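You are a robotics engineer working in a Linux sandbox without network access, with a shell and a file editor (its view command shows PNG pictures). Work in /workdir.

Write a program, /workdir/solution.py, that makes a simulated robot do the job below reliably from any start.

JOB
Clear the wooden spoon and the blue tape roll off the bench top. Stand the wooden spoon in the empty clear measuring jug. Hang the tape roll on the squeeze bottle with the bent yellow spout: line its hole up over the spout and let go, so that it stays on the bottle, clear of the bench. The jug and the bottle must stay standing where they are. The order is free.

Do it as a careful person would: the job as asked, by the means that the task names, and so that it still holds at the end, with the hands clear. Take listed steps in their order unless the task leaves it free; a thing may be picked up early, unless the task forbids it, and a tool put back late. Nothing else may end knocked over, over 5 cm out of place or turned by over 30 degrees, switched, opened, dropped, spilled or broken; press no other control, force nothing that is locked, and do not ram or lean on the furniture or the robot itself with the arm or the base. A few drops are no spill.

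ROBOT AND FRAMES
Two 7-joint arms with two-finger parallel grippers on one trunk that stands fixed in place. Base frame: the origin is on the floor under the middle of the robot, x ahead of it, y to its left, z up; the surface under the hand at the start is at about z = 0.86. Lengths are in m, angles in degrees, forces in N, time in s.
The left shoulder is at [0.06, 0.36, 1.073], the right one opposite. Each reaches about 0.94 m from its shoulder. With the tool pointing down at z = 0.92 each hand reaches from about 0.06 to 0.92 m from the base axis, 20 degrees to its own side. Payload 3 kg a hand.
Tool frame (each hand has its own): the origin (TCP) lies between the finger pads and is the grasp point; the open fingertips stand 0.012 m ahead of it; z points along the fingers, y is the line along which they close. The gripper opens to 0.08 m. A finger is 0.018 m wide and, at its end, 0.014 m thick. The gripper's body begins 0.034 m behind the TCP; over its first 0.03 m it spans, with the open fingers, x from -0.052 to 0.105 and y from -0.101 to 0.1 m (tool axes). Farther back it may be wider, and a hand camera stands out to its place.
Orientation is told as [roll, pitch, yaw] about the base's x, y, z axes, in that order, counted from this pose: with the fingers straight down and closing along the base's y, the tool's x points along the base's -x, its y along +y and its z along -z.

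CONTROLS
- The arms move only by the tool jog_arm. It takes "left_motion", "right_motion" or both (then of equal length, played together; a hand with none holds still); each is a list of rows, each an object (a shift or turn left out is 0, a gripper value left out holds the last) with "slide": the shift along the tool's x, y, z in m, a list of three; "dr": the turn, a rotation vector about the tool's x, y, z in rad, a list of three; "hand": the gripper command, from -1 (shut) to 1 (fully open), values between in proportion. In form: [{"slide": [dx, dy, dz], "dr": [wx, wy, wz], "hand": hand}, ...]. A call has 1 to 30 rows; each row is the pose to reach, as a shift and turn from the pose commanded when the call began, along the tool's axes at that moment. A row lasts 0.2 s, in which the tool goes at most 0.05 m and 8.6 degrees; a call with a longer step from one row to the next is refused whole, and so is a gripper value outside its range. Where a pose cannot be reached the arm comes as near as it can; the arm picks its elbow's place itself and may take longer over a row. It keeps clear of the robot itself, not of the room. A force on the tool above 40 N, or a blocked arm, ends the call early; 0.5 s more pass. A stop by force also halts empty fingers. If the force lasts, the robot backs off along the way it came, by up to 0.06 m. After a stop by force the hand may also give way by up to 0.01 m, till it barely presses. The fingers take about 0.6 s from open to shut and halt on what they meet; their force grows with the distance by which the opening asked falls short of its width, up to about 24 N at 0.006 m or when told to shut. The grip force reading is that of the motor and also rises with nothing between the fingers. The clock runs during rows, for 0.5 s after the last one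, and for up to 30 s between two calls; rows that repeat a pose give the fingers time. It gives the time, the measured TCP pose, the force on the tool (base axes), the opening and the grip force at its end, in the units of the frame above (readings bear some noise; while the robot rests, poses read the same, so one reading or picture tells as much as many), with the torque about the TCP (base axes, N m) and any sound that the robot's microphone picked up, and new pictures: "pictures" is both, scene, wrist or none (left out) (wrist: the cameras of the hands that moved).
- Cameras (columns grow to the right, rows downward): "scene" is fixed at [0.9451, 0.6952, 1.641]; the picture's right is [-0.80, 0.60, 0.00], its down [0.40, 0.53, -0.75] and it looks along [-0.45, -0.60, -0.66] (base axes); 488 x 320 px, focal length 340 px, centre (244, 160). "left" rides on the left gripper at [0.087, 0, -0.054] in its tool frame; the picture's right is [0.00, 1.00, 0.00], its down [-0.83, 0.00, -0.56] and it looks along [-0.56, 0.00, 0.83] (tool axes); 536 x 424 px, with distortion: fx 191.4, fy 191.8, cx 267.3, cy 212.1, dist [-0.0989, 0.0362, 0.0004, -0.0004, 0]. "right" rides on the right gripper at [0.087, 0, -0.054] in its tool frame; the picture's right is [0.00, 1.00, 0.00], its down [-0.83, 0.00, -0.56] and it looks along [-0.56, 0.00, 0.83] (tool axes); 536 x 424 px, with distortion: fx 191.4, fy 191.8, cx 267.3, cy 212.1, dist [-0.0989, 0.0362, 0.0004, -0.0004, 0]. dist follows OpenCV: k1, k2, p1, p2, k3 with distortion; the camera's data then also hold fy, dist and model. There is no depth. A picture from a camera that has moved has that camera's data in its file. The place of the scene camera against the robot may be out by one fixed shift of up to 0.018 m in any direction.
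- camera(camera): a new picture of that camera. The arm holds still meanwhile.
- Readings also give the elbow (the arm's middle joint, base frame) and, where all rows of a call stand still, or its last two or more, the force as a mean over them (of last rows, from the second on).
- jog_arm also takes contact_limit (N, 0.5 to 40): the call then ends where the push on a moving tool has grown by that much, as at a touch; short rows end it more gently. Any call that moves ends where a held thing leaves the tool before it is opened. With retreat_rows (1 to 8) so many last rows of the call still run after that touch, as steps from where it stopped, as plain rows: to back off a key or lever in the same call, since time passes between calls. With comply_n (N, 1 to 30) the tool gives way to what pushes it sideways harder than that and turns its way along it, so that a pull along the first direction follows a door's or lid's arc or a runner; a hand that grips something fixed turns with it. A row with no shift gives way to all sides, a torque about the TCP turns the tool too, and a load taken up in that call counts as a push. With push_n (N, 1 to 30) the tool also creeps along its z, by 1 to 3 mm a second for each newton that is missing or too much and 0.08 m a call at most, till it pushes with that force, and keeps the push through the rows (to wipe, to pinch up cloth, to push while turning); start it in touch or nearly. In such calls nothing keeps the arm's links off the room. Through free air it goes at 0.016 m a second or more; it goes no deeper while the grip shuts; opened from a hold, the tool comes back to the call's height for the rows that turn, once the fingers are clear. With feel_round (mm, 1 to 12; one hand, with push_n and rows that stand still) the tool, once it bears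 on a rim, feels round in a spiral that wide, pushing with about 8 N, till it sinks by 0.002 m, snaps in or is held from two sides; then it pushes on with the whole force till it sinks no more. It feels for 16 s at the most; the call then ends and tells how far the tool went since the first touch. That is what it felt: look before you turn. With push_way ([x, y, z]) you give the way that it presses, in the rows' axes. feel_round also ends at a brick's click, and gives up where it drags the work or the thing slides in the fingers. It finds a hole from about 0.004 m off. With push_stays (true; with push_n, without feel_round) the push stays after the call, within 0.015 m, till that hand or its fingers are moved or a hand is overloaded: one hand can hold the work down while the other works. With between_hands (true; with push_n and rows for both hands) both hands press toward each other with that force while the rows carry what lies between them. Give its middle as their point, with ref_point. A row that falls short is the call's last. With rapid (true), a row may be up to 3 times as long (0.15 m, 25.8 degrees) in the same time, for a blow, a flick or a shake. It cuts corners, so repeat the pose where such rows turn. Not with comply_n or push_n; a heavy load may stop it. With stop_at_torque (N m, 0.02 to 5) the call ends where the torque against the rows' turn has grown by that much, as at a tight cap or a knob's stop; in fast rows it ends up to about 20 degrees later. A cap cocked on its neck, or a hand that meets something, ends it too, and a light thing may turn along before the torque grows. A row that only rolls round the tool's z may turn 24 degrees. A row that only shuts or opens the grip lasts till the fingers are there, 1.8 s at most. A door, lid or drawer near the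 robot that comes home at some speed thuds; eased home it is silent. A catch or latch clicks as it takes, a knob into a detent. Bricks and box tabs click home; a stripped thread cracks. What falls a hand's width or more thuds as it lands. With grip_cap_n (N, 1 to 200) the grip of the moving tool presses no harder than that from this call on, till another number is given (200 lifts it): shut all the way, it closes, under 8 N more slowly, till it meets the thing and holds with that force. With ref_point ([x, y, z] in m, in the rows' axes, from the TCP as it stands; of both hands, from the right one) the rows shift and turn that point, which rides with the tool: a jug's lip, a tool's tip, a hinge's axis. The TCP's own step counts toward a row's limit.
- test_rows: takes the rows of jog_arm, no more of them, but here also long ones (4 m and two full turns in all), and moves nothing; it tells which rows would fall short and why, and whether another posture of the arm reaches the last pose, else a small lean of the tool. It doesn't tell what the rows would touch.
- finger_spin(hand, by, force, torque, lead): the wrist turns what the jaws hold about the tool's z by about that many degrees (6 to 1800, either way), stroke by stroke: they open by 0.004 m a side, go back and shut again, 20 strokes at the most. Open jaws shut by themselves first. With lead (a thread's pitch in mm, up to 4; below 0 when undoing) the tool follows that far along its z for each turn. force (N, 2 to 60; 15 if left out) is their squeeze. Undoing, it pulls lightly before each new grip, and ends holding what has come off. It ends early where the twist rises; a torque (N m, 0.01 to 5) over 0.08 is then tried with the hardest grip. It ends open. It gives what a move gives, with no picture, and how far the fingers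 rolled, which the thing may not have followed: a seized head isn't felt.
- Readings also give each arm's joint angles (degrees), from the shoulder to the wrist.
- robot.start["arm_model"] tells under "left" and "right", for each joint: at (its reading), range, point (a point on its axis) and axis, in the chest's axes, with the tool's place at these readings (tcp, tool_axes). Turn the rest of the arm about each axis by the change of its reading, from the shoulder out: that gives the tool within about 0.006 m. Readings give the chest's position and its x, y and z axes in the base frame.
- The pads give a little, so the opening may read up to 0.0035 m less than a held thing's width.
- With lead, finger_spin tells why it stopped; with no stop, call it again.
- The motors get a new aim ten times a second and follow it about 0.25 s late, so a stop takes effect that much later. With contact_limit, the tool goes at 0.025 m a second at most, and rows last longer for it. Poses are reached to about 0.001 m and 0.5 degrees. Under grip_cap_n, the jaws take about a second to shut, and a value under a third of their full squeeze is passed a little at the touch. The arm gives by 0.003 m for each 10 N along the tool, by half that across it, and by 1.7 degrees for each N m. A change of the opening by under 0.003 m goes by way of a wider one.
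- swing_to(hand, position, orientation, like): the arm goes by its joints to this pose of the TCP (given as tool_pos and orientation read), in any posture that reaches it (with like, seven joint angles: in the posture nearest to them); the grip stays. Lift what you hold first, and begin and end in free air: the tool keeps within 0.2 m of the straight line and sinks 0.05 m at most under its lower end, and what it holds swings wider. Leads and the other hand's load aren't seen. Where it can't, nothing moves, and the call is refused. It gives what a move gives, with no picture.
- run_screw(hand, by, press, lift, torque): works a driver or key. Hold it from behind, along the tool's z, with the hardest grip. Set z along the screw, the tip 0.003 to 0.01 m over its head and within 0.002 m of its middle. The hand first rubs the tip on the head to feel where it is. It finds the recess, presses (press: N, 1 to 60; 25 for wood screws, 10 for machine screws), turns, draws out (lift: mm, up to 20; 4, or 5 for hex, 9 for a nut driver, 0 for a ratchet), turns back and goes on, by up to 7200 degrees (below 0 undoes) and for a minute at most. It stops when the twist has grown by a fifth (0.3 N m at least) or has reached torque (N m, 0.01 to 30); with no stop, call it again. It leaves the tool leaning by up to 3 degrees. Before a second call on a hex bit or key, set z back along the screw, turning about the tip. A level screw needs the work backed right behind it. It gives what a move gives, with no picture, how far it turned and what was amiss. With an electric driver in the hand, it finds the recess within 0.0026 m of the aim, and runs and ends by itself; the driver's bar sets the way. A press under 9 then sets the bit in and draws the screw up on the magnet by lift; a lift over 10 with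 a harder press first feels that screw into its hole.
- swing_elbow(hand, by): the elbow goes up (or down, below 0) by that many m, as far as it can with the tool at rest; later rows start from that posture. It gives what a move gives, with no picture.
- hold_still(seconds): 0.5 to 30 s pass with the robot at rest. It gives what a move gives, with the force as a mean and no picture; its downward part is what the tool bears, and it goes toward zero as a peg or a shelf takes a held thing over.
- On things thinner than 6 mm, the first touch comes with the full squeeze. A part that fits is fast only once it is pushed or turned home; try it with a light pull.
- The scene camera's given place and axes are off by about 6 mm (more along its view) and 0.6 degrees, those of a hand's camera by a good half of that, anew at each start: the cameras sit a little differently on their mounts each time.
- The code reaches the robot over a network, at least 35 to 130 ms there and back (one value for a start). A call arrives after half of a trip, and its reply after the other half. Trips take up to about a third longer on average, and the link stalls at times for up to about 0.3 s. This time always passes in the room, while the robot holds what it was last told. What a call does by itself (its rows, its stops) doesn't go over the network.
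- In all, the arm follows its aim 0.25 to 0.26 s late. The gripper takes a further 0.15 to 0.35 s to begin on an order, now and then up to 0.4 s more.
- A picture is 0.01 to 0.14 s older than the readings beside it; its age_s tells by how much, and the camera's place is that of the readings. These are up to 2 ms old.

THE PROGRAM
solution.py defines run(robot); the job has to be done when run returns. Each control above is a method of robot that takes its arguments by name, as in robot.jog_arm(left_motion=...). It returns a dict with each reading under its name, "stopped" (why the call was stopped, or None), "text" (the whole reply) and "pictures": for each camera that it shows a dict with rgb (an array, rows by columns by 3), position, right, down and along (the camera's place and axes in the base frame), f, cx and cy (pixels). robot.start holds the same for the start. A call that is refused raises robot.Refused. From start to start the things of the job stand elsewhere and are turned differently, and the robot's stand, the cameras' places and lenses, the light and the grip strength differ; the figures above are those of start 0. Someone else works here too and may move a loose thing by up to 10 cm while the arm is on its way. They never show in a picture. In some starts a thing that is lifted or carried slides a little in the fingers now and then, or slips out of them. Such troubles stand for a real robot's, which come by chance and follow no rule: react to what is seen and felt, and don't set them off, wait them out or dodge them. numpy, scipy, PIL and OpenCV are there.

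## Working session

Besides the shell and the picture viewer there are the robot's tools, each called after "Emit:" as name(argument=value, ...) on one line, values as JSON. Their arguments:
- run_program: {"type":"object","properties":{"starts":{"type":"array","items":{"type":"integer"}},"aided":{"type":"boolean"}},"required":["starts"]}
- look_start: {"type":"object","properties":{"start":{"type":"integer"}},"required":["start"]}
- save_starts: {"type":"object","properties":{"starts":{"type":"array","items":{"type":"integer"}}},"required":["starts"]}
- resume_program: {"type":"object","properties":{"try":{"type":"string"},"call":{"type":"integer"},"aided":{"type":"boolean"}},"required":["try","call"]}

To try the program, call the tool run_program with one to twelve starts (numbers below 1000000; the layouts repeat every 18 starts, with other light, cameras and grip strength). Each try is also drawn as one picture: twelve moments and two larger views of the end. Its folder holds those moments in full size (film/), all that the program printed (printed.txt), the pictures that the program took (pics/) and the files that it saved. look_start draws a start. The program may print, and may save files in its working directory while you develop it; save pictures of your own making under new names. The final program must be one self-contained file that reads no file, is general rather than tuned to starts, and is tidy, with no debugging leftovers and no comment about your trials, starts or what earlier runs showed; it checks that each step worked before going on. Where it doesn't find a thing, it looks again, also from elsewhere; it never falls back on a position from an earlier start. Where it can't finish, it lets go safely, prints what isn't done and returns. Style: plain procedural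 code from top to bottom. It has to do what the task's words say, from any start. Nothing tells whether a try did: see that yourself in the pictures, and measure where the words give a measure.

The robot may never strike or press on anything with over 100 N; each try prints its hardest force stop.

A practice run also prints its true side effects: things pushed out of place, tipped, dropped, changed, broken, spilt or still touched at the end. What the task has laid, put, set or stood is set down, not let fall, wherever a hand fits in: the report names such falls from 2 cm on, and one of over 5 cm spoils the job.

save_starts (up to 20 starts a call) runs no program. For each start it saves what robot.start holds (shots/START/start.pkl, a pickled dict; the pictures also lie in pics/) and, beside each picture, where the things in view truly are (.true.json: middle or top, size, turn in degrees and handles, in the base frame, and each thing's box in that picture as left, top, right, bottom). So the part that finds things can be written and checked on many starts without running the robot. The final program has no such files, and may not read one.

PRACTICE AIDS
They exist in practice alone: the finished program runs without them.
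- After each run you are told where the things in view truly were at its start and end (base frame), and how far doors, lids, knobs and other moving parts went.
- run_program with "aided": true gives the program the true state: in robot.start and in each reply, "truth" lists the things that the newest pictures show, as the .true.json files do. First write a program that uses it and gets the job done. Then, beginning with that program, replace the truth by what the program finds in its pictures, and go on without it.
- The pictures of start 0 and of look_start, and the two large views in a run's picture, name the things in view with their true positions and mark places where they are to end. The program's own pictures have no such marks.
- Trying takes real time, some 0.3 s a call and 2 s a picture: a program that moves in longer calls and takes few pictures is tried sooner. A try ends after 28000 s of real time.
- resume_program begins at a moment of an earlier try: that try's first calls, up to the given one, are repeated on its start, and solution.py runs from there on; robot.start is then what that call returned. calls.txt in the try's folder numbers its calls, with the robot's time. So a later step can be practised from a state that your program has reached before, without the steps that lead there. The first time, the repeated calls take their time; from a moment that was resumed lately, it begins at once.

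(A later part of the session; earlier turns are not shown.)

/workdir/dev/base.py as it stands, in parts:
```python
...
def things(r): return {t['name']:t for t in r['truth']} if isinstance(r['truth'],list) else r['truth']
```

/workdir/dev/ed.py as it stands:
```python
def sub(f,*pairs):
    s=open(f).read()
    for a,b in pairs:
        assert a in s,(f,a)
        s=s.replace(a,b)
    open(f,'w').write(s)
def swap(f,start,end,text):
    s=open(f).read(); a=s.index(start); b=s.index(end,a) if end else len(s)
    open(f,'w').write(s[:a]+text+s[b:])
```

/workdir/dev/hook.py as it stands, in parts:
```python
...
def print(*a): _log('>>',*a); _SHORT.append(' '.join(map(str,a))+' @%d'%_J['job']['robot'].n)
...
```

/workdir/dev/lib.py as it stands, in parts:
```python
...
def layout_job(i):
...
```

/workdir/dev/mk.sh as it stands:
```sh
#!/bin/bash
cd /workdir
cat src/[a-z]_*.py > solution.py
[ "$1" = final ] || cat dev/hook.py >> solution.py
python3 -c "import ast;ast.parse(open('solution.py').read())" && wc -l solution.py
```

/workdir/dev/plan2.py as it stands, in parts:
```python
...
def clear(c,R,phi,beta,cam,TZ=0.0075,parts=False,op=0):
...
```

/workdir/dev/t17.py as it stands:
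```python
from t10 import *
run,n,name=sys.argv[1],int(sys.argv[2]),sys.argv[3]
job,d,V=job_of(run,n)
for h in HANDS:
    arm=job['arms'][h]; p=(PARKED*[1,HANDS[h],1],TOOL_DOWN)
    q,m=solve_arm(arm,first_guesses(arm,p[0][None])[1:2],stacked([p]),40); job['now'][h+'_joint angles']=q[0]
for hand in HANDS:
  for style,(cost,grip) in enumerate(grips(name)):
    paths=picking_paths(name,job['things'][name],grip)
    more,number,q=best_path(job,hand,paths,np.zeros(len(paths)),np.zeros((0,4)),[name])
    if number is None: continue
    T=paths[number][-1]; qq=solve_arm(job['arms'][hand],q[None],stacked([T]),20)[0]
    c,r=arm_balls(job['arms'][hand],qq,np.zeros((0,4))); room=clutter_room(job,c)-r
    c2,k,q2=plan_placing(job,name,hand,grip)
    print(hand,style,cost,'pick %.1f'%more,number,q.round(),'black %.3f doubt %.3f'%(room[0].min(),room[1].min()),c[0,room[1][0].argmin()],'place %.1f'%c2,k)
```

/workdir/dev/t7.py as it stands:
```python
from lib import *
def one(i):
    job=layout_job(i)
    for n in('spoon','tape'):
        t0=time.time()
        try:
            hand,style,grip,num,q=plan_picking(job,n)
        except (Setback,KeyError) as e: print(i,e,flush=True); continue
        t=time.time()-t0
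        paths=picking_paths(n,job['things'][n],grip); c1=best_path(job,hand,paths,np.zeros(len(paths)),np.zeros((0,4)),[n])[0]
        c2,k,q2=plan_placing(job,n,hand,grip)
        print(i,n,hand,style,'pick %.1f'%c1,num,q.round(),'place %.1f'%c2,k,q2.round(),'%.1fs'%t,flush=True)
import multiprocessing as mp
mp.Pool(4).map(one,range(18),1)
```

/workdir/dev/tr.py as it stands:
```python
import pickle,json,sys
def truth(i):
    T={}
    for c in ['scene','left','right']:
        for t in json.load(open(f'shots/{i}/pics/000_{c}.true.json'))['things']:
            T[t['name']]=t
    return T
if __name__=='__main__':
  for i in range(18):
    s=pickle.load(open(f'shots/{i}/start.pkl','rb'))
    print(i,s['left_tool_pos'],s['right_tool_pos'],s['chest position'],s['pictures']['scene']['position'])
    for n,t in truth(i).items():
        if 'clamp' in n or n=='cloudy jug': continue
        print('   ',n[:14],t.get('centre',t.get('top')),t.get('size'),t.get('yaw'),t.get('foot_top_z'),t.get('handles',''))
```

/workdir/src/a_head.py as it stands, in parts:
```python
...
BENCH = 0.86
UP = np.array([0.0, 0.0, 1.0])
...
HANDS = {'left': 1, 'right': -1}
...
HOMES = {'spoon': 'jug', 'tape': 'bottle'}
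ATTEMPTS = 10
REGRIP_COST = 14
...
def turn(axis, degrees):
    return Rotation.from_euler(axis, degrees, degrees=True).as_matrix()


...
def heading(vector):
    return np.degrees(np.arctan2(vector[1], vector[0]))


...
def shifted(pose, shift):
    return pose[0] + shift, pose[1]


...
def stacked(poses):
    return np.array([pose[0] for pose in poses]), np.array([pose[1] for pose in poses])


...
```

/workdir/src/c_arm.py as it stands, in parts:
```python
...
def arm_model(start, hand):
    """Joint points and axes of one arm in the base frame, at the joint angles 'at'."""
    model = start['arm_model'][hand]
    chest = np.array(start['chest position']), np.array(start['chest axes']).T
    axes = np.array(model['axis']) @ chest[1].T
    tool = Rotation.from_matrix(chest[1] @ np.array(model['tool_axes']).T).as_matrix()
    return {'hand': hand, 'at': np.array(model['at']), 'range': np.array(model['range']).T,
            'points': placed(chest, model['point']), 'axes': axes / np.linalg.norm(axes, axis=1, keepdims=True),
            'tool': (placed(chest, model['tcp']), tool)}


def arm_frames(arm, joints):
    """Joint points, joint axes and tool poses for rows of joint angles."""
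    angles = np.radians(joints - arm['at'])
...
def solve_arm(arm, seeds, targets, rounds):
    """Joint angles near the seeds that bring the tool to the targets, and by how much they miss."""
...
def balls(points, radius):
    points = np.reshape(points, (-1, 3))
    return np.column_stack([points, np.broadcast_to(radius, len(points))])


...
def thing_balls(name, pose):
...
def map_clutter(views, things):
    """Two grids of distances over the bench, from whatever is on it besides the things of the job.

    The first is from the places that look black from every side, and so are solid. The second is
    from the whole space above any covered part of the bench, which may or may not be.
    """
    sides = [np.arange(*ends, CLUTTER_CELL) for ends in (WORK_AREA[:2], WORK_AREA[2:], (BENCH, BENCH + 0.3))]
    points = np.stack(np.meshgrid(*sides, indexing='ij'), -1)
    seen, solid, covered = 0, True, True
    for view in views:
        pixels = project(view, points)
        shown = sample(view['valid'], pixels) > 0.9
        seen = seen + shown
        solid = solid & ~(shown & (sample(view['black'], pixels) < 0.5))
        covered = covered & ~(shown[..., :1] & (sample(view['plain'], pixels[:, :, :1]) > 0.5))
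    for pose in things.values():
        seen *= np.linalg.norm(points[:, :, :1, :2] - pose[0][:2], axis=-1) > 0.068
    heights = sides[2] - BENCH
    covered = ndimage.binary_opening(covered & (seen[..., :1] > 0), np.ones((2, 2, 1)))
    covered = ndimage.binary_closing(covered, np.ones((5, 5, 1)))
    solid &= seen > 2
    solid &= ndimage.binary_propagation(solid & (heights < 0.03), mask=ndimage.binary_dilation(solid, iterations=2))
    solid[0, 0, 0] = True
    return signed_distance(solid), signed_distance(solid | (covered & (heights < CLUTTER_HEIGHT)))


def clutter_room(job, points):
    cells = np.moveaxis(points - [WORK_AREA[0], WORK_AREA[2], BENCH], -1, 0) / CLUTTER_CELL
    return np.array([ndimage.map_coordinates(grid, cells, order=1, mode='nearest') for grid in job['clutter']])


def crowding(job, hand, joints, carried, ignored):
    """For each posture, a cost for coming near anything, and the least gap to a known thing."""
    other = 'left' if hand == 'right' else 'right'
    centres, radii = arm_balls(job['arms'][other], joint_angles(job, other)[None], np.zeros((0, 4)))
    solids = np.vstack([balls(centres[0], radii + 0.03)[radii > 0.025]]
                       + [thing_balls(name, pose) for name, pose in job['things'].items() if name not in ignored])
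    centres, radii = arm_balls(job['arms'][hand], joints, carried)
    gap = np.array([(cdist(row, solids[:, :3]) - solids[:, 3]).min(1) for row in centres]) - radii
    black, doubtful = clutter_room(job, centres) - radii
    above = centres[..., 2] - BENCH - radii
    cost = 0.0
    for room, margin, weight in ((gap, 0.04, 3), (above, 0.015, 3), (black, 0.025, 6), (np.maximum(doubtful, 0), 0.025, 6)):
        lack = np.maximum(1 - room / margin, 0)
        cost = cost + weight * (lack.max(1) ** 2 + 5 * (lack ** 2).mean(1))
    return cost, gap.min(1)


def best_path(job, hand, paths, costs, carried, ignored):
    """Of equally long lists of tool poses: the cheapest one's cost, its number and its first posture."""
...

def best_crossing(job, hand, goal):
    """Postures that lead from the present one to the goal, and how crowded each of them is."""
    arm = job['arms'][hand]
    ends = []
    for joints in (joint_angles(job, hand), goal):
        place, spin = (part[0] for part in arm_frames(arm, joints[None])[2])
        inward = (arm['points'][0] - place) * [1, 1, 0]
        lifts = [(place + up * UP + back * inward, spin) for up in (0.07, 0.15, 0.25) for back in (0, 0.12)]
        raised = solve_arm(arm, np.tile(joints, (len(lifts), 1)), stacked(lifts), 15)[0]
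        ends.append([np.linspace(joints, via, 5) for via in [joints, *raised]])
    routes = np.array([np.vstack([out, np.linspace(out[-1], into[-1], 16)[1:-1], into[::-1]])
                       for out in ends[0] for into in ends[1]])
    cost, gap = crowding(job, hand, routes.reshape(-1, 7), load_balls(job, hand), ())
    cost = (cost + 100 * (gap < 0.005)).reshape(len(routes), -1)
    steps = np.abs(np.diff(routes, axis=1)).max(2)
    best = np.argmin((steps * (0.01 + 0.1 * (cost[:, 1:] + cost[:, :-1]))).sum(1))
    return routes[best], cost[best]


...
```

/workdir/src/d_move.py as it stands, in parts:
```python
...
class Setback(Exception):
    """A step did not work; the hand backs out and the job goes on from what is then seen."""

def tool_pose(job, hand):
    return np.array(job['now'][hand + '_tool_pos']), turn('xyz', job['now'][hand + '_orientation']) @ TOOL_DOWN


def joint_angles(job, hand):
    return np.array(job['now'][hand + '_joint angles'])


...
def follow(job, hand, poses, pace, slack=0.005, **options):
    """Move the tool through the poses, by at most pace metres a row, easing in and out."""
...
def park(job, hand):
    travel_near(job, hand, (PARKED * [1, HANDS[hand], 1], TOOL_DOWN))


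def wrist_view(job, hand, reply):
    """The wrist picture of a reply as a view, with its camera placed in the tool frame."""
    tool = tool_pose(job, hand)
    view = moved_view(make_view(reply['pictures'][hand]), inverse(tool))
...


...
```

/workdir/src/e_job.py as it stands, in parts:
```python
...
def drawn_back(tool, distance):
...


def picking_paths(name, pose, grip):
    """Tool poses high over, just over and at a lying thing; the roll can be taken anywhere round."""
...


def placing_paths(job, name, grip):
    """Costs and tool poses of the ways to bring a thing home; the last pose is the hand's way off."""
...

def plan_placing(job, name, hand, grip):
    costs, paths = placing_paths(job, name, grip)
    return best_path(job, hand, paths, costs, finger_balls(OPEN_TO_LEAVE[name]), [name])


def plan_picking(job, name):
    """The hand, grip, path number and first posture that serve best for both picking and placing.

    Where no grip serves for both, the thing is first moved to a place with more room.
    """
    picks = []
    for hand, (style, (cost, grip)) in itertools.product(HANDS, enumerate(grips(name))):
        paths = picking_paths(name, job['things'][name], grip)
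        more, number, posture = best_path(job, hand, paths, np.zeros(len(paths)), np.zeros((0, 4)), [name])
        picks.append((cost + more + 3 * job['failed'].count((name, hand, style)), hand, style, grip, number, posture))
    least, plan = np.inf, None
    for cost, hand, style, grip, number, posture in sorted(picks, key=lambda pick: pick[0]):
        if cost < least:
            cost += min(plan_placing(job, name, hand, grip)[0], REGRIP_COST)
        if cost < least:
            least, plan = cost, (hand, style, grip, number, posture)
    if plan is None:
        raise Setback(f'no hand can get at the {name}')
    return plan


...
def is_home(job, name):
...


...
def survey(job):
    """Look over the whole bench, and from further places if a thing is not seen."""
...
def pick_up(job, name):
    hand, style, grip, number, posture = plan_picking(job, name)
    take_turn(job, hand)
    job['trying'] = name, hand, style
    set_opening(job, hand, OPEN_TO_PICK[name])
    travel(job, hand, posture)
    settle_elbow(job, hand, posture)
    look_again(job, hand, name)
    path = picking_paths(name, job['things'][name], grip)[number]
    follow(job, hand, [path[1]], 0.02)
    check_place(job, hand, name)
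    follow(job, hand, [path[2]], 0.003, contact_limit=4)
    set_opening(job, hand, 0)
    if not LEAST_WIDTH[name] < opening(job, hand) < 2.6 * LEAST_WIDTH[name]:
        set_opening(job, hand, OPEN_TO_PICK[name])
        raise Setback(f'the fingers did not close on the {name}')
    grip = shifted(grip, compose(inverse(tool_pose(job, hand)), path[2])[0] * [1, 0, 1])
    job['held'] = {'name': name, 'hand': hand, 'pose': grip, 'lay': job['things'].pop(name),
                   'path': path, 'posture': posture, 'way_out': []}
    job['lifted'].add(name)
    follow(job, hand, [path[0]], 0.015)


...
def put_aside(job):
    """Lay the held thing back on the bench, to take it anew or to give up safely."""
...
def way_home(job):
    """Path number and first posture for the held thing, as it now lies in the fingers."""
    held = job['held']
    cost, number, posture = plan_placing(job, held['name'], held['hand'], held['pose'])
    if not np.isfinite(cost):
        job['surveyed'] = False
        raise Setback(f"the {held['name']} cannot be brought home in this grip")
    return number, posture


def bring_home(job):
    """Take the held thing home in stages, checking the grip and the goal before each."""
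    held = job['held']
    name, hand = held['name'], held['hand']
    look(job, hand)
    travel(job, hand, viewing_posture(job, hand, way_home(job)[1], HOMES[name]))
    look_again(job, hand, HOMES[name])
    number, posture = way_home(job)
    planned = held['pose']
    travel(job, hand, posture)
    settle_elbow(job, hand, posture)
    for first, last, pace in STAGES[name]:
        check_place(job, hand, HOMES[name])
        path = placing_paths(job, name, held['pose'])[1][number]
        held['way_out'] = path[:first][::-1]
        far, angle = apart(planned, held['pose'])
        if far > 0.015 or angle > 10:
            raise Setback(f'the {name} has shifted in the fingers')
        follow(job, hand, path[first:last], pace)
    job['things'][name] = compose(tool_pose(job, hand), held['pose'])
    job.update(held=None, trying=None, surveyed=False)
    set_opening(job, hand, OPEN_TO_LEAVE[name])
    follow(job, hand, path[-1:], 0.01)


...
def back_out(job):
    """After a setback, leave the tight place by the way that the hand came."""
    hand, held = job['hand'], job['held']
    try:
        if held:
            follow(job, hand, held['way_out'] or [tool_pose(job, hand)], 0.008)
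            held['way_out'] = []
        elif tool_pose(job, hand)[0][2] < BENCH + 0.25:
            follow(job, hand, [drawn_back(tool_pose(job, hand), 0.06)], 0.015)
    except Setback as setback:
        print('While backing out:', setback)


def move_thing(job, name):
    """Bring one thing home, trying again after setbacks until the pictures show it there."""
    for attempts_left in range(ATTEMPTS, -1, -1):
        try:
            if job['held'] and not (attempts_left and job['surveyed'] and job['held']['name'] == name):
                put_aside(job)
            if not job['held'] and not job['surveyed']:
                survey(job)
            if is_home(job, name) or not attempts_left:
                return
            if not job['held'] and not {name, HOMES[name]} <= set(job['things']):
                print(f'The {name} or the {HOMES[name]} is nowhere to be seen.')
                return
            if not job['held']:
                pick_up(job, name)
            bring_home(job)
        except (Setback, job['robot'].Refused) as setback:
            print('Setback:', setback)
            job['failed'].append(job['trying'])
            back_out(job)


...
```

```bash
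cd /workdir && cat > /tmp/e8.py <<'E'
exec(open('dev/ed.py').read())
sub('src/c_arm.py',
("""    for pose in things.values():
        seen *= np.linalg.norm(points[:, :, :1, :2] - pose[0][:2], axis=-1) > 0.068
""","""    for name, pose in things.items():
        for x, y, _, radius in np.vstack([balls(pose[0], 0.053), thing_balls(name, pose)]):
            seen *= np.linalg.norm(points[:, :, :1, :2] - [x, y], axis=-1) > radius + 0.015
"""),
("np.ones((2, 2, 1)))","np.ones((3, 3, 1)))"),
("""    above = centres[..., 2] - BENCH - radii
    cost = 0.0
    for room, margin, weight in ((gap, 0.04, 3), (above, 0.015, 3), (black, 0.025, 6), (np.maximum(doubtful, 0), 0.025, 6)):
""","""    doubtful = np.maximum(doubtful, 0)
    above = centres[..., 2] - BENCH - radii
    # Wrist and forearm, the large balls, feel no touch and so count twice near doubtful places.
    rooms = [(gap, 0.04, 3), (above, 0.015, 3), (black, 0.025, 6), (doubtful, 0.025, 6),
             (doubtful[:, radii > 0.03], 0.035, 4)]
    cost = 0.0
    for room, margin, weight in rooms:
"""),
("""def best_crossing(""",'''def within_reach(job, hand, path):
    """Whether the arm can go along the tool poses from its present posture."""
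    joints = joint_angles(job, hand)[None]
    for pose in path:
        joints, miss = solve_arm(job['arms'][hand], joints, stacked([pose]), 20)
        if miss[0] > 0.002:
            return False
    return True


def best_crossing('''))
sub('src/e_job.py',
("""def plan_placing(job, name, hand, grip):
    costs, paths = placing_paths(job, name, grip)
""","""def plan_placing(job, name, hand, grip, tried=()):
    costs, paths = placing_paths(job, name, grip)
    costs = [cost + tried.count(number) ** 2 / 2 for number, cost in enumerate(costs)]
"""),
("""    if plan is None:
        raise Setback(f'no hand can get at the {name}')
""","""    if plan is None:
        raise Impasse(f'no hand can get at the {name}')
"""),
("""    follow(job, hand, [path[1]], 0.02)
""","""    follow(job, hand, [path[1]], 0.005, contact_limit=6)
"""),
("'way_out': []}","'way_out': [], 'tried': []}"),
("held['hand'], held['pose'])\n    if not np.isfinite","held['hand'], held['pose'], held['tried'])\n    if not np.isfinite"),
("""    planned = held['pose']
""","""    planned = held['pose']
    held['tried'].append(number)
"""),
("if far > 0.015 or angle > 10:","if far > 0.015 or angle > 10 or not within_reach(job, hand, path[first:]):"),
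("[drawn_back(tool_pose(job, hand), 0.06)], 0.015)","[shifted(tool_pose(job, hand), 0.06 * UP)], 0.005, contact_limit=6)"),
)
swap('src/e_job.py','def move_thing','',"""def attempt(job, name):
    \"\"\"Do what is left to do for one thing; true once the pictures show it at home.\"\"\"
    if job['held'] and not job['surveyed']:
        put_aside(job)
    if not job['surveyed']:
        survey(job)
    if is_home(job, name):
        return True
    if not job['held']:
        for needed in (name, HOMES[name]):
            if needed not in job['things']:
                raise Impasse(f'the {needed} is nowhere to be seen')
        pick_up(job, name)
    bring_home(job)
    return False


def wind_up(job):
    \"\"\"Leave nothing in the fingers, see how things stand and take both hands clear.\"\"\"
    for _ in range(3):
        try:
            if job['held']:
                put_aside(job)
            if not job['surveyed']:
                survey(job)
            for hand in HANDS:
                park(job, hand)
            return
        except (Setback, job['robot'].Refused) as setback:
            print('Setback:', setback)
            back_out(job)


def move_thing(job, name):
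    \"\"\"Bring one thing home, trying again after setbacks.\"\"\"
    for _ in range(ATTEMPTS):
        try:
            if attempt(job, name):
                break
        except (Setback, job['robot'].Refused) as setback:
            print('Setback:', setback)
            job['failed'].append(job['trying'])
            back_out(job)
        except Impasse as impasse:
            print('Impasse:', impasse)
            break
    wind_up(job)


def run(robot):
    job = {'robot': robot, 'now': robot.start, 'arms': {hand: arm_model(robot.start, hand) for hand in HANDS},
           'camera_error': {}, 'things': {}, 'clutter': np.ones((2, 1, 1, 1)), 'surveyed': False, 'lifted': set(),
           'hand': 'left', 'held': None, 'trying': None, 'failed': []}
    job['first_views'] = [wrist_view(job, hand, robot.start) for hand in HANDS]
    # The second round is for a thing that the other one was in the way of, or that has come off again.
    for name in 2 * list(HOMES):
        move_thing(job, name)
        if job['held']:
            print(f"The {job['held']['name']} could not be laid down.")
            break
    for name, home in HOMES.items():
        if is_home(job, name):
            print(f'Done: the {name} is at the {home}.')
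        else:
            print(f'Not done: the {name} is not at the {home}.')
""")
sub('src/d_move.py',('''def tool_pose(''','''class Impasse(Exception):
    """As things stand there is no way to go on with a thing."""


def tool_pose('''))
sub('src/a_head.py',('ATTEMPTS = 10','ATTEMPTS = 12'),("""keepdims=True)




def""","""keepdims=True)


def"""))
sub('dev/t7.py',('(Setback,KeyError)','(Impasse,KeyError)'),('Pool(4)','Pool(2)'))
E
python3 /tmp/e8.py && OMP_NUM_THREADS=1 python3 dev/t17.py 017_start16 62 tape && OMP_NUM_THREADS=1 python3 dev/t7.py | sort -n | cut -c1-150
```

```text
left 0 0 pick 5.2 19 [ -4.  43.  -5.  71.  26.  65. -94.] black 0.302 doubt 0.014 [0.792 0.517 0.917] place 5.5 5
left 1 0.5 pick 3.2 1 [-4. 56.  7. 50. -8. 67. 17.] black 0.184 doubt 0.026 [0.903 0.385 0.941] place 9.1 10
left 2 0 pick 3.7 19 [  2.  44. -15.  71.  33.  67.  83.] black 0.254 doubt 0.020 [0.798 0.471 1.065] place 6.0 5
left 3 0.5 pick 1.3 16 [ -2.  54. -12.  51.  16.  81.  48.] black 0.291 doubt 0.021 [0.908 0.412 0.938] place 9.5 10
left 4 0.5 pick 16.5 19 [-13.  43.   5.  73.  32.  65.  81.] black 0.276 doubt -0.026 [0.783 0.528 1.081] place 4.4 2
left 5 2 pick 17.2 20 [-3. 39. -8. 83. 55. 56. 79.] black 0.281 doubt -0.019 [0.742 0.53  1.059] place 4.4 2
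left 6 0 pick 6.8 8 [ 17.  67. -44.  36.  21.  93. 113.] black 0.179 doubt 0.011 [0.903 0.403 0.969] place 6.3 5
left 7 0.5 pick 12.8 0 [  4.  55. -22.  54.  21.  66. -15.] black 0.280 doubt -0.028 [0.865 0.556 0.925] place 10.7 10
left 8 0 pick 4.4 7 [ -6.  52.  14.  56. -30.  81. -65.] black 0.224 doubt 0.017 [0.897 0.393 0.969] place 7.5 5
left 9 0.5 pick 2.2 9 [ -7.  57.  14.  45. -17.  85. -41.] black 0.237 doubt 0.019 [0.905 0.435 0.938] place 11.7 10
left 10 0.5 pick 3.3 7 [ 14.  57. -21.  50. -13.  84. -71.] black 0.176 doubt 0.016 [0.914 0.389 0.925] place 6.4 0
left 11 2 pick 4.1 7 [ 16.  64. -23.  41. -18.  91. -71.] black 0.148 doubt 0.015 [0.905 0.363 0.951] place 6.5 0
0 spoon right 0 pick 0.1 0 [ 15.  -3.   4. 142.  -2.  33.   9.] place 0.4 15 [-18.  13.   3.  90.  38. 112.  51.] 0.9s
0 tape left 6 pick 0.2 1 [ -4.   6.  -6. 135.  -3.  19.   8.] place 4.2 0 [ 19.   8.   4. 100.  -0.  73. -77.] 1.5s
1 spoon right 8 pick 18.5 0 [ 35.  60. -26.  45.  28.  76. 113.] place 0.9 17 [ 30.  13.  -2.  99. -56. 104. -57.] 0.9s
1 tape left 8 pick 0.1 11 [ 11.  22.   9. 102.  -2.  76.   6.] place 4.5 1 [  -2.   27.   12.   75.   -2.   73. -130.] 1.6s
2 spoon right 2 pick 1.8 0 [ 62.  13. -19. 120.  13.  45. 109.] place 0.4 17 [ -0.  -6.   7. 119. -49. 111. -51.] 0.6s
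2 tape left 8 pick 0.1 9 [  1.  -1.  10. 134. -12.  64. -27.] place 4.2 0 [  5.  -1.   9. 111.   0.  70. -80.] 1.7s
3 spoon right 0 pick 1.1 0 [ 37.  20.  -1. 109.  -9.  46.  59.] place 0.3 13 [  3.   7.  -0.  99. -45. 101. -60.] 0.9s
3 tape left 8 pick 0.2 7 [  3.  17.  -1. 112. -22.  60. -60.] place 4.3 0 [ 10.   0.   8. 109.  -0.  71. -48.] 1.2s
4 spoon right 0 pick 0.3 0 [37. 37. -4. 80. -6. 61. 84.] place 0.3 18 [ 11.  22. -12.  79. -41. 106. -62.] 0.8s
4 tape left 6 pick 0.2 1 [ -9.   5.  -5. 137.  -0.  18.   2.] place 4.3 0 [  18.   -2.   -4.  112.   -0.   70. -105.] 1.5s
5 spoon left 22 pick 6.2 0 [ -4.  39.  30.  86.   0.  52. -72.] place 0.7 20 [  46.   43.    1.   45.   -7.   53. -170.] 0.9s
5 tape left 2 pick 0.2 4 [  18.   34.  -13.   89.  -14.   51. -104.] place 4.2 0 [ 16.  23.  18.  79.  -7.  79. -75.] 1.3s
6 spoon right 0 pick 0.2 0 [  9.  21.  20. 110.  -0.  46. -56.] place 0.4 18 [-18.   1.   1. 105.  36. 112.  46.] 0.6s
6 tape left 8 pick 0.2 5 [ 13.  28. -14.  99. -17.  51. -94.] place 4.2 0 [  2.  16.  16.  89.  -4.  76. -72.] 1.3s
7 spoon right 0 pick 0.2 0 [ 29.  29.   7.  94.   5.  55. -81.] place 0.3 9 [ 16.  38. -17.  57. -38. 106. -73.] 0.7s
7 tape left 10 pick 0.3 4 [  16.   39.  -19.   86.  -24.   44. -102.] place 10.7 10 [  11.   29.    1.   73.   -3.   67. -166.] 1.0s
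8 spoon left 6 pick 0.2 0 [ 14.  14.  18. 120.   4.  43. -60.] place 0.3 21 [  50.   37.   -2.   73.  -13.   19. -163.] 0.5s
8 tape left 0 pick 0.2 22 [-10.  16.   5. 119.  20.  30. -51.] place 4.1 0 [ 15.  -2.   3. 112.   0.  70.  30.] 1.4s
9 spoon right 0 pick 1.9 0 [ 49.  28. -25.  99.   5.  59. 110.] place 0.3 21 [-10.  -0.  14. 106. -33. 115. -42.] 0.9s
9 tape left 10 pick 0.3 14 [-3. 37.  8. 80. 13. 91. 31.] place 4.8 0 [  14.    9.    0.  101.   -3.   58. -164.] 1.6s
10 spoon right 0 pick 0.3 0 [50. 32. -5. 90. -6. 58. 90.] place 0.4 12 [ 20.  25.  -3.  74. -45. 106. -65.] 0.8s
10 tape left 8 pick 0.2 5 [ 15.  22. -14. 107. -19.  49. -91.] place 4.2 0 [  7.  24.   5.  77.  -2.  79. -79.] 1.3s
11 spoon right 6 pick 0.7 0 [  31.   45.   20.   68.  -15.   78. -178.] place 0.3 18 [ 11.   5.  14. 105. -40. 106. -49.] 0.8s
11 tape left 2 pick 0.1 12 [ -8.  12.  -5. 117.  -3.  71. -11.] place 4.2 0 [  2.  34.   5.  61.  -3.  85. -83.] 1.3s
12 spoon right 4 pick 2.4 0 [ 63.  32. -28.  96.  -7.  56.  94.] place 0.2 5 [ -5. -10.  11. 114. -26. 105. -45.] 1.2s
12 tape left 6 pick 0.2 1 [  2.  14.  -9. 123.  -2.  23.  10.] place 4.3 0 [  19.   -0.    5.  109.    0.   71. -102.] 1.3s
13 spoon right 8 pick 1.1 0 [27. 38.  7. 78. -3. 70. 19.] place 0.9 12 [ 37.  24.  -4.  84. -53. 111. -58.] 1.4s
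13 tape left 0 pick 0.3 22 [ 22.  47. -18.  70.  27.  47. -34.] place 4.5 0 [   3.   -1.   -2.  111.   -0.   70. -139.] 1.3s
14 spoon right 0 pick 0.2 0 [  10.   10.   10.  121.    7.   52. -120.] place 0.3 18 [  7.   5.   1. 100. -39. 110. -50.] 0.9s
14 tape left 2 pick 0.2 12 [ 2. 31.  9. 88. -1. 81. 10.] place 4.3 0 [ -9. -16.   3. 127.   1.  69. -51.] 1.7s
15 spoon left 0 pick 0.2 0 [ 25.  13.   8. 121.  -3.  38.   2.] place 0.4 3 [  57.   43.  -11.   58.  -24.   34. -139.] 0.8s
15 tape left 8 pick 0.3 9 [ -9.  48.  12.  60. -23.  87. -40.] place 4.2 0 [  -4.   -1.    7.  111.    0.   70. -151.] 1.3s
16 spoon right 0 pick 0.2 0 [ 41.  23.   1. 105.  -8.  47.  51.] place 0.3 13 [ 20.  30. -15.  67. -39. 108. -66.] 1.0s
16 tape left 10 pick 2.4 7 [ 14.  59. -21.  47. -13.  85. -72.] place 6.4 0 [ -18.   11.   15.   99.    1.   59. -197.] 1.0s
17 spoon right 0 pick 0.6 0 [  15.   30.   14.   92.   -0.   63. -125.] place 0.3 17 [ 15.   3.  14. 103. -38. 111. -48.] 1.0s
17 tape left 6 pick 0.2 0 [-23.  15.  13. 123.   1.  23. -11.] place 4.3 0 [  22.   -1.   -5.  110.   -0.   70. -105.] 1.4s
```

```bash
cd /workdir && cat > dev/t21.py <<'E'
from lib import *
def one(i):
    job=layout_job(i); base=dict(job['things']); rng=np.random.default_rng(i); out=[]
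    for moved,n,cnt in(('spoon','spoon',14),('tape','tape',8),('bottle','tape',6),('jug','spoon',4)):
      k=0
      while k<cnt:
        a=rng.uniform(0,2*np.pi); r=rng.uniform(.04,.1); p=(base[moved][0]+r*np.array([np.cos(a),np.sin(a),0]),turn('z',rng.uniform(-10,10))@base[moved][1])
        B=thing_balls(moved,p); O=np.vstack([thing_balls(m,q) for m,q in base.items() if m!=moved])
        low=B.copy(); low[:,2]=BENCH+.01
        if (cdist(B[:,:2],O[:,:2])-O[:,3]-B[:,3:]).min()<0.008 or (clutter_room(job,low[:,:3])[1]-B[:,3]).min()<0.0 or p[0][0]<0.5: continue
        k+=1; job['things']={**base,moved:p}
        try: hand,style,grip,num,q=plan_picking(job,n)
        except Impasse: out.append((i,moved,'NOPICK',p[0][:2].round(3),round(heading(p[1][:,0])))); continue
        paths=picking_paths(n,job['things'][n],grip); c1=best_path(job,hand,paths,np.zeros(len(paths)),np.zeros((0,4)),[n])[0]
        c2=plan_placing(job,n,hand,grip)[0]
        out.append((i,moved,'ok' if c1<9 and c2<9 else 'pick %.1f place %.1f style %d %s'%(c1,c2,style,hand),p[0][:2].round(3),round(heading(p[1][:,0]))))
    return out
import multiprocessing as mp
R=sum(mp.Pool(2).map(one,range(18),1),[])
for m in('spoon','tape','bottle','jug'):
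    print(m,sum(r[1]==m for r in R),'ok',sum(r[1]==m and r[2]=='ok' for r in R))
for r in R:
    if r[2]!='ok': print(*r)
E
time OMP_NUM_THREADS=1 python3 dev/t21.py
```

```text
spoon 252 ok 231
tape 144 ok 136
bottle 108 ok 105
jug 72 ok 66
1 spoon pick 32.0 place 4.4 style 26 right [ 0.813 -0.1  ] -96
1 spoon pick 25.1 place 0.5 style 14 right [ 0.796 -0.119] -89
1 spoon pick 25.5 place 0.5 style 2 right [ 0.795 -0.093] -91
1 spoon pick 14.7 place 0.9 style 8 right [ 0.766 -0.132] -101
1 spoon pick 32.9 place 0.9 style 8 right [ 0.804 -0.081] -90
1 spoon NOPICK [0.815 0.011] -101
1 spoon pick 16.0 place 0.3 style 6 right [ 0.765 -0.09 ] -99
1 spoon pick 16.4 place 0.9 style 8 right [ 0.771 -0.121] -98
1 spoon pick 16.4 place 0.5 style 2 right [ 0.768 -0.088] -99
1 jug pick 15.2 place 0.2 style 19 left [ 0.555 -0.164] 5
1 jug pick 15.2 place 0.3 style 19 left [ 0.509 -0.208] 11
1 jug pick 18.5 place 0.9 style 8 right [ 0.606 -0.278] 9
1 jug pick 18.5 place 0.9 style 8 right [ 0.641 -0.235] 11
5 spoon pick 30.6 place 0.3 style 6 right [ 0.762 -0.13 ] -91
5 spoon pick 33.4 place 0.3 style 4 left [ 0.767 -0.1  ] -91
5 spoon pick 13.6 place 0.9 style 8 right [ 0.713 -0.086] -90
5 spoon pick 13.3 place 0.6 style 2 right [ 0.692 -0.13 ] -96
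5 spoon pick 16.5 place 0.3 style 6 right [ 0.721 -0.086] -91
5 spoon pick 29.4 place 0.9 style 8 right [ 0.752 -0.102] -98
5 spoon pick 11.7 place 0.3 style 6 right [ 0.711 -0.11 ] -85
5 jug pick 20.0 place 0.9 style 8 right [ 0.613 -0.228] 20
5 jug pick 20.0 place 1.0 style 8 right [ 0.613 -0.171] 15
7 tape pick 0.3 place 10.7 style 10 left [0.77  0.372] -3
7 tape pick 0.3 place 10.7 style 10 left [0.826 0.352] -2
7 tape pick 0.6 place 10.7 style 10 left [0.84  0.421] 6
7 tape pick 0.3 place 10.7 style 10 left [0.8   0.329] 4
7 tape pick 0.3 place 10.7 style 10 left [0.825 0.403] 9
7 tape pick 0.3 place 10.7 style 10 left [0.818 0.356] -6
7 tape pick 0.3 place 10.7 style 10 left [0.816 0.422] -5
7 tape pick 0.3 place 10.7 style 10 left [0.805 0.36 ] 5
7 bottle pick 0.2 place inf style 0 left [0.8   0.173] -8
7 bottle pick 0.2 place inf style 8 left [0.808 0.231] 4
7 bottle pick 0.4 place 10.5 style 11 left [0.779 0.136] 10
9 spoon pick 12.6 place 0.4 style 18 right [ 0.743 -0.138] -77
9 spoon pick 20.6 place 0.2 style 6 right [ 0.721 -0.071] -94
12 spoon pick 0.2 place inf style 0 left [ 0.669 -0.09 ] -45
12 spoon pick 0.2 place inf style 0 left [ 0.638 -0.088] -47
12 spoon pick 0.2 place inf style 0 left [ 0.644 -0.11 ] -59
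real	5m9.761s
user	10m3.094s
sys	0m3.076s
```

```bash
cd /workdir && bash dev/mk.sh
```

```text
1224 solution.py
```

Emit:
run_program(starts=[16,12,14,17,37,41,45,43], aided=true)

```text
start 16: the program ran to its end; ended at 192 s after 89 calls; force stops 0; side effects: none; picture: runs/018_start16/film.png
truly, at the start (base frame, m): wooden spoon middle [0.619, 0.064, 0.868], turned -4.0 degrees; cloudy jug top [0.718, -0.347, 0.864], turned 52.0 degrees; masking tape roll middle [0.865, 0.418, 0.869], turned 70.0 degrees; wash bottle middle [0.666, 0.359, 0.965], turned 167.0 degrees
truly, at the end (base frame, m): wooden spoon middle [0.7, -0.296, 0.983], turned -70.0 degrees; masking tape roll middle [0.666, 0.358, 1.004], turned 119.0 degrees; wash bottle middle [0.666, 0.359, 0.965], turned 167.0 degrees
truly, parts that move: upright clamp handle slides from 0 (shut) to -43 (open) mm: 0 at the start, 0 to 0 on the way, 0 at the end; upright clamp screw turns from 0 (shut) to 3700 (open) degrees: 7.3 at the start, 7.3 to 7.3 on the way, 7.3 at the end; upper belt switch turns from -50 (shut) to 50 (open) degrees: 0 at the start, 0 to 0 on the way, 0 at the end; lower belt switch turns from -50 (shut) to 50 (open) degrees: 0 at the start, 0 to 0 on the way, 0 at the end; belt speed switch turns from -45 (shut) to 45 (open) degrees: -45 at the start, -45 to -45 on the way, -45 at the end; upright clamp pad slides from -58 (shut) to 42 (open) mm: 0.1 at the start, 0.1 to 0.1 on the way, 0.1 at the end; middle clamp screw turns from 0 (shut) to 3700 (open) degrees: 7.3 at the start, 7.3 to 7.3 on the way, 7.3 at the end; dispenser trigger turns from 0 (shut) to 8 (open) degrees: -0 at the start, -0 to -0 on the way, -0 at the end
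Done: the spoon is at the jug. @89
Done: the tape is at the bottle. @89

start 12: the program ran to its end; ended at 246 s after 109 calls; force stops 0; side effects: none; picture: runs/018_start12/film.png
truly, at the start (base frame, m): wooden spoon middle [0.648, -0.013, 0.868], turned -51.0 degrees; cloudy jug top [0.518, -0.356, 0.864], turned 155.0 degrees; masking tape roll middle [0.697, 0.393, 0.869], turned 9.0 degrees; wash bottle middle [0.557, 0.195, 0.965], turned 54.0 degrees; cloudy measuring jug middle [0.53, -0.362, 0.915], turned 155.0 degrees
truly, at the end (base frame, m): wooden spoon middle [0.494, -0.308, 0.983], turned -64.0 degrees; masking tape roll middle [0.556, 0.195, 1.004], turned -56.0 degrees; wash bottle middle [0.557, 0.195, 0.965], turned 54.0 degrees
truly, parts that move: upright clamp handle slides from 0 (shut) to -43 (open) mm: 0 at the start, 0 to 0 on the way, 0 at the end; upright clamp screw turns from 0 (shut) to 3700 (open) degrees: 7.3 at the start, 7.3 to 7.3 on the way, 7.3 at the end; upright clamp pad slides from -58 (shut) to 42 (open) mm: 0.1 at the start, 0.1 to 0.1 on the way, 0.1 at the end; dispenser trigger turns from 0 (shut) to 8 (open) degrees: -0 at the start, -0 to -0 on the way, -0 at the end; upper belt switch turns from -50 (shut) to 50 (open) degrees: 0 at the start, 0 to 0 on the way, 0 at the end; lower belt switch turns from -50 (shut) to 50 (open) degrees: 0 at the start, 0 to 0 on the way, 0 at the end; belt speed switch turns from -45 (shut) to 45 (open) degrees: -45 at the start, -45 to -45 on the way, -45 at the end; middle clamp screw turns from 0 (shut) to 3700 (open) degrees: 7.3 at the start, 7.3 to 7.3 on the way, 7.3 at the end
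Setback: the tape is not in the fingers @57
Done: the spoon is at the jug. @109
Done: the tape is at the bottle. @109

start 14: the program ran to its end; ended at 181 s after 87 calls; force stops 0; side effects: none; picture: runs/018_start14/film.png
truly, at the start (base frame, m): wooden spoon middle [0.536, -0.118, 0.868], turned 136.0 degrees; cloudy jug top [0.583, -0.375, 0.864], turned -34.0 degrees; masking tape roll middle [0.673, 0.208, 0.869], turned -7.0 degrees; wash bottle middle [0.521, 0.346, 0.965], turned -45.0 degrees; upright clamp handle middle [0.857, 0.069, 1.062], slid to 0.0 (shut 0.0, open -0.043); cloudy measuring jug middle [0.572, -0.368, 0.915], turned -34.0 degrees; upright clamp screw middle [0.868, 0.068, 0.986], turned to 7.3 degrees (shut 0.0, open 3700.0)
truly, at the end (base frame, m): wooden spoon middle [0.553, -0.421, 0.982], turned 56.0 degrees; masking tape roll middle [0.517, 0.345, 1.004], turned -73.0 degrees; wash bottle middle [0.521, 0.346, 0.965], turned -45.0 degrees
truly, parts that move: upright clamp handle slides from 0 (shut) to -43 (open) mm: 0 at the start, 0 to 0 on the way, 0 at the end; upright clamp screw turns from 0 (shut) to 3700 (open) degrees: 7.3 at the start, 7.3 to 7.3 on the way, 7.3 at the end; upright clamp pad slides from -58 (shut) to 42 (open) mm: 0.1 at the start, 0.1 to 0.1 on the way, 0.1 at the end; dispenser trigger turns from 0 (shut) to 8 (open) degrees: -0 at the start, -0 to -0 on the way, -0 at the end; upper belt switch turns from -50 (shut) to 50 (open) degrees: 0 at the start, 0 to 0 on the way, 0 at the end; lower belt switch turns from -50 (shut) to 50 (open) degrees: 0 at the start, 0 to 0 on the way, 0 at the end; belt speed switch turns from -45 (shut) to 45 (open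) degrees: -45 at the start, -45 to -45 on the way, -45 at the end; middle clamp screw turns from 0 (shut) to 3700 (open) degrees: 7.3 at the start, 7.3 to 7.3 on the way, 7.3 at the end
Done: the spoon is at the jug. @87
Done: the tape is at the bottle. @87

start 17: the program ran to its end; ended at 209 s after 99 calls; force stops 0; side effects: none; picture: runs/018_start17/film.png
truly, at the start (base frame, m): wooden spoon middle [0.6, -0.018, 0.868], turned 153.0 degrees; cloudy jug top [0.536, -0.191, 0.864], turned 0.0 degrees; masking tape roll middle [0.684, 0.416, 0.869], turned 122.0 degrees; wash bottle middle [0.57, 0.251, 0.965], turned 58.0 degrees; cloudy measuring jug middle [0.523, -0.191, 0.915], turned 0.0 degrees
truly, at the end (base frame, m): wooden spoon middle [0.52, -0.243, 0.983], turned 74.0 degrees; masking tape roll middle [0.571, 0.251, 1.004], turned -11.0 degrees; wash bottle middle [0.57, 0.251, 0.965], turned 59.0 degrees
truly, parts that move: upright clamp handle slides from 0 (shut) to -43 (open) mm: 0 at the start, 0 to 0 on the way, 0 at the end; upright clamp screw turns from 0 (shut) to 3700 (open) degrees: 7.3 at the start, 7.3 to 7.3 on the way, 7.3 at the end; upright clamp pad slides from -58 (shut) to 42 (open) mm: 0.1 at the start, 0.1 to 0.1 on the way, 0.1 at the end; dispenser trigger turns from 0 (shut) to 8 (open) degrees: -0 at the start, -0 to -0 on the way, -0 at the end; upper belt switch turns from -50 (shut) to 50 (open) degrees: 0 at the start, 0 to 0 on the way, 0 at the end; lower belt switch turns from -50 (shut) to 50 (open) degrees: 0 at the start, 0 to 0 on the way, 0 at the end; belt speed switch turns from -45 (shut) to 45 (open) degrees: -45 at the start, -45 to -45 on the way, -45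 at the end; middle clamp screw turns from 0 (shut) to 3700 (open) degrees: 7.3 at the start, 7.3 to 7.3 on the way, 7.3 at the end
Setback: the spoon has left its place @19
Setback: the spoon has been moved @23
Done: the spoon is at the jug. @99
Done: the tape is at the bottle. @99

start 37: the program ran to its end; ended at 369 s after 162 calls; force stops 0; side effects: none; picture: runs/018_start37/film.png
truly, at the start (base frame, m): wooden spoon middle [0.783, -0.043, 0.868], turned -97.0 degrees; cloudy jug top [0.607, -0.212, 0.864], turned 15.0 degrees; masking tape roll middle [0.611, 0.215, 0.869], turned -138.0 degrees; wash bottle middle [0.779, 0.188, 0.965], turned -121.0 degrees; cloudy measuring jug middle [0.594, -0.215, 0.915], turned 15.0 degrees
truly, at the end (base frame, m): wooden spoon middle [0.577, -0.167, 0.982], turned -59.0 degrees; masking tape roll middle [0.78, 0.189, 1.004], turned 171.0 degrees; wash bottle middle [0.779, 0.188, 0.965], turned -121.0 degrees
truly, parts that move: upright clamp handle slides from 0 (shut) to -43 (open) mm: 0 at the start, 0 to 0 on the way, 0 at the end; upright clamp screw turns from 0 (shut) to 3700 (open) degrees: 7.3 at the start, 7.3 to 7.3 on the way, 7.3 at the end; upper belt switch turns from -50 (shut) to 50 (open) degrees: 0 at the start, 0 to 0 on the way, 0 at the end; lower belt switch turns from -50 (shut) to 50 (open) degrees: 0 at the start, 0 to 0 on the way, 0 at the end; belt speed switch turns from -45 (shut) to 45 (open) degrees: -45 at the start, -45 to -45 on the way, -45 at the end; upright clamp pad slides from -58 (shut) to 42 (open) mm: 0.1 at the start, 0.1 to 0.1 on the way, 0.1 at the end; middle clamp screw turns from 0 (shut) to 3700 (open) degrees: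 7.3 at the start, 7.3 to 7.3 on the way, 7.3 at the end; right clamp screw turns from 0 (shut) to 3700 (open) degrees: 7.3 at the start, 7.3 to 7.3 on the way, 7.3 at the end
Setback: the spoon has left its place @22
Setback: the tape is not in the fingers @66
Setback: the tape is not in the fingers @88
Setback: the tape is not in the fingers @111
Done: the spoon is at the jug. @162
Done: the tape is at the bottle. @162

start 41: the program ran to its end; ended at 274 s after 124 calls; force stops 0; side effects: none; picture: runs/018_start41/film.png
truly, at the start (base frame, m): wooden spoon middle [0.732, -0.047, 0.868], turned -91.0 degrees; cloudy jug top [0.575, -0.185, 0.864], turned 20.0 degrees; masking tape roll middle [0.743, 0.331, 0.869], turned -23.0 degrees; wash bottle middle [0.592, 0.005, 0.965], turned -108.0 degrees; cloudy measuring jug middle [0.563, -0.19, 0.915], turned 20.0 degrees; upright clamp handle middle [0.907, 0.019, 1.062], slid to 0.0 (shut 0.0, open -0.043)
truly, at the end (base frame, m): wooden spoon middle [0.62, -0.215, 0.983], turned 145.0 degrees; cloudy jug top [0.575, -0.185, 0.864], turned 21.0 degrees; masking tape roll middle [0.592, 0.007, 1.004], turned -74.0 degrees; wash bottle middle [0.592, 0.005, 0.965], turned -108.0 degrees
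truly, parts that move: upright clamp handle slides from 0 (shut) to -43 (open) mm: 0 at the start, 0 to 0 on the way, 0 at the end; upright clamp screw turns from 0 (shut) to 3700 (open) degrees: 7.3 at the start, 7.3 to 7.3 on the way, 7.3 at the end; upright clamp pad slides from -58 (shut) to 42 (open) mm: 0.1 at the start, 0.1 to 0.1 on the way, 0.1 at the end; dispenser trigger turns from 0 (shut) to 8 (open) degrees: -0 at the start, -0 to -0 on the way, -0 at the end; upper belt switch turns from -50 (shut) to 50 (open) degrees: 0 at the start, 0 to 0 on the way, 0 at the end; lower belt switch turns from -50 (shut) to 50 (open) degrees: 0 at the start, 0 to 0 on the way, 0 at the end; belt speed switch turns from -45 (shut) to 45 (open) degrees: -45 at the start, -45 to -45 on the way, -45 at the end; middle clamp screw turns from 0 (shut) to 3700 (open) degrees: 7.3 at the start, 7.3 to 7.3 on the way, 7.3 at the end
Setback: the spoon has left its place @21
Setback: the spoon has been moved @25
Setback: the spoon is not in the fingers @35
Done: the spoon is at the jug. @124
Done: the tape is at the bottle. @124

start 45: the program ran to its end; ended at 274 s after 123 calls; force stops 0; side effects: none; picture: runs/018_start45/film.png
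truly, at the start (base frame, m): wooden spoon middle [0.653, -0.141, 0.868], turned -87.0 degrees; cloudy jug top [0.537, -0.403, 0.864], turned -92.0 degrees; masking tape roll middle [0.654, 0.317, 0.869], turned 62.0 degrees; wash bottle middle [0.654, 0.162, 0.965], turned 180.0 degrees; cloudy measuring jug middle [0.537, -0.39, 0.915], turned -92.0 degrees; upright clamp handle middle [0.907, 0.019, 1.062], slid to 0.0 (shut 0.0, open -0.043); dispenser trigger middle [1.037, -0.22, 1.057], turned to -0.0 degrees (shut 0.0, open 8.0)
truly, at the end (base frame, m): wooden spoon middle [0.515, -0.354, 0.982], turned -65.0 degrees; cloudy jug top [0.537, -0.404, 0.864], turned -92.0 degrees; masking tape roll middle [0.656, 0.161, 1.004], turned -123.0 degrees; wash bottle middle [0.654, 0.162, 0.965], turned 180.0 degrees
truly, parts that move: upright clamp handle slides from 0 (shut) to -43 (open) mm: 0 at the start, 0 to 0 on the way, 0 at the end; dispenser trigger turns from 0 (shut) to 8 (open) degrees: -0 at the start, -0 to -0 on the way, -0 at the end; upright clamp screw turns from 0 (shut) to 3700 (open) degrees: 7.3 at the start, 7.3 to 7.3 on the way, 7.3 at the end; upright clamp pad slides from -58 (shut) to 42 (open) mm: 0.1 at the start, 0.1 to 0.1 on the way, 0.1 at the end; upper belt switch turns from -50 (shut) to 50 (open) degrees: 0 at the start, 0 to 0 on the way, 0 at the end; lower belt switch turns from -50 (shut) to 50 (open) degrees: 0 at the start, 0 to 0 on the way, 0 at the end; belt speed switch turns from -45 (shut) to 45 (open) degrees: -45 at the start, -45 to -45 on the way, -45 at the end; middle clamp screw turns from 0 (shut) to 3700 (open) degrees: 7.3 at the start, 7.3 to 7.3 on the way, 7.3 at the end
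Setback: the spoon is not in the fingers @23
Setback: the tape has left its place @77
Setback: the tape has been moved @81
Done: the spoon is at the jug. @123
Done: the tape is at the bottle. @123

start 43: the program ran to its end; ended at 309 s after 137 calls; force stops 0; side effects: none; picture: runs/018_start43/film.png
truly, at the start (base frame, m): wooden spoon middle [0.589, 0.099, 0.868], turned 113.0 degrees; cloudy jug top [0.751, -0.391, 0.864], turned 113.0 degrees; masking tape roll middle [0.862, 0.377, 0.869], turned -140.0 degrees; wash bottle middle [0.753, 0.163, 0.965], turned -179.0 degrees
truly, at the end (base frame, m): wooden spoon middle [0.741, -0.444, 0.983], turned 80.0 degrees; masking tape roll middle [0.753, 0.161, 1.004], turned 127.0 degrees; wash bottle middle [0.753, 0.163, 0.965], turned -179.0 degrees
truly, parts that move: upright clamp handle slides from 0 (shut) to -43 (open) mm: 0 at the start, 0 to 0 on the way, 0 at the end; upright clamp screw turns from 0 (shut) to 3700 (open) degrees: 7.3 at the start, 7.3 to 7.3 on the way, 7.3 at the end; upper belt switch turns from -50 (shut) to 50 (open) degrees: 0 at the start, 0 to 0 on the way, 0 at the end; lower belt switch turns from -50 (shut) to 50 (open) degrees: 0 at the start, 0 to 0 on the way, 0 at the end; belt speed switch turns from -45 (shut) to 45 (open) degrees: -45 at the start, -45 to -45 on the way, -45 at the end; upright clamp pad slides from -58 (shut) to 42 (open) mm: 0.1 at the start, 0.1 to 0.1 on the way, 0.1 at the end; right clamp screw turns from 0 (shut) to 3700 (open) degrees: 7.3 at the start, 7.3 to 7.3 on the way, 7.3 at the end; kitchen scale tare button slides from 0 (shut) to 2 (open) mm: -0 at the start, -0 to -0 on the way, -0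 at the end
Setback: the tape cannot be brought home in this grip @60
Setback: the spoon is not where it was @123
Done: the spoon is at the jug. @137
Done: the tape is at the bottle. @137
```

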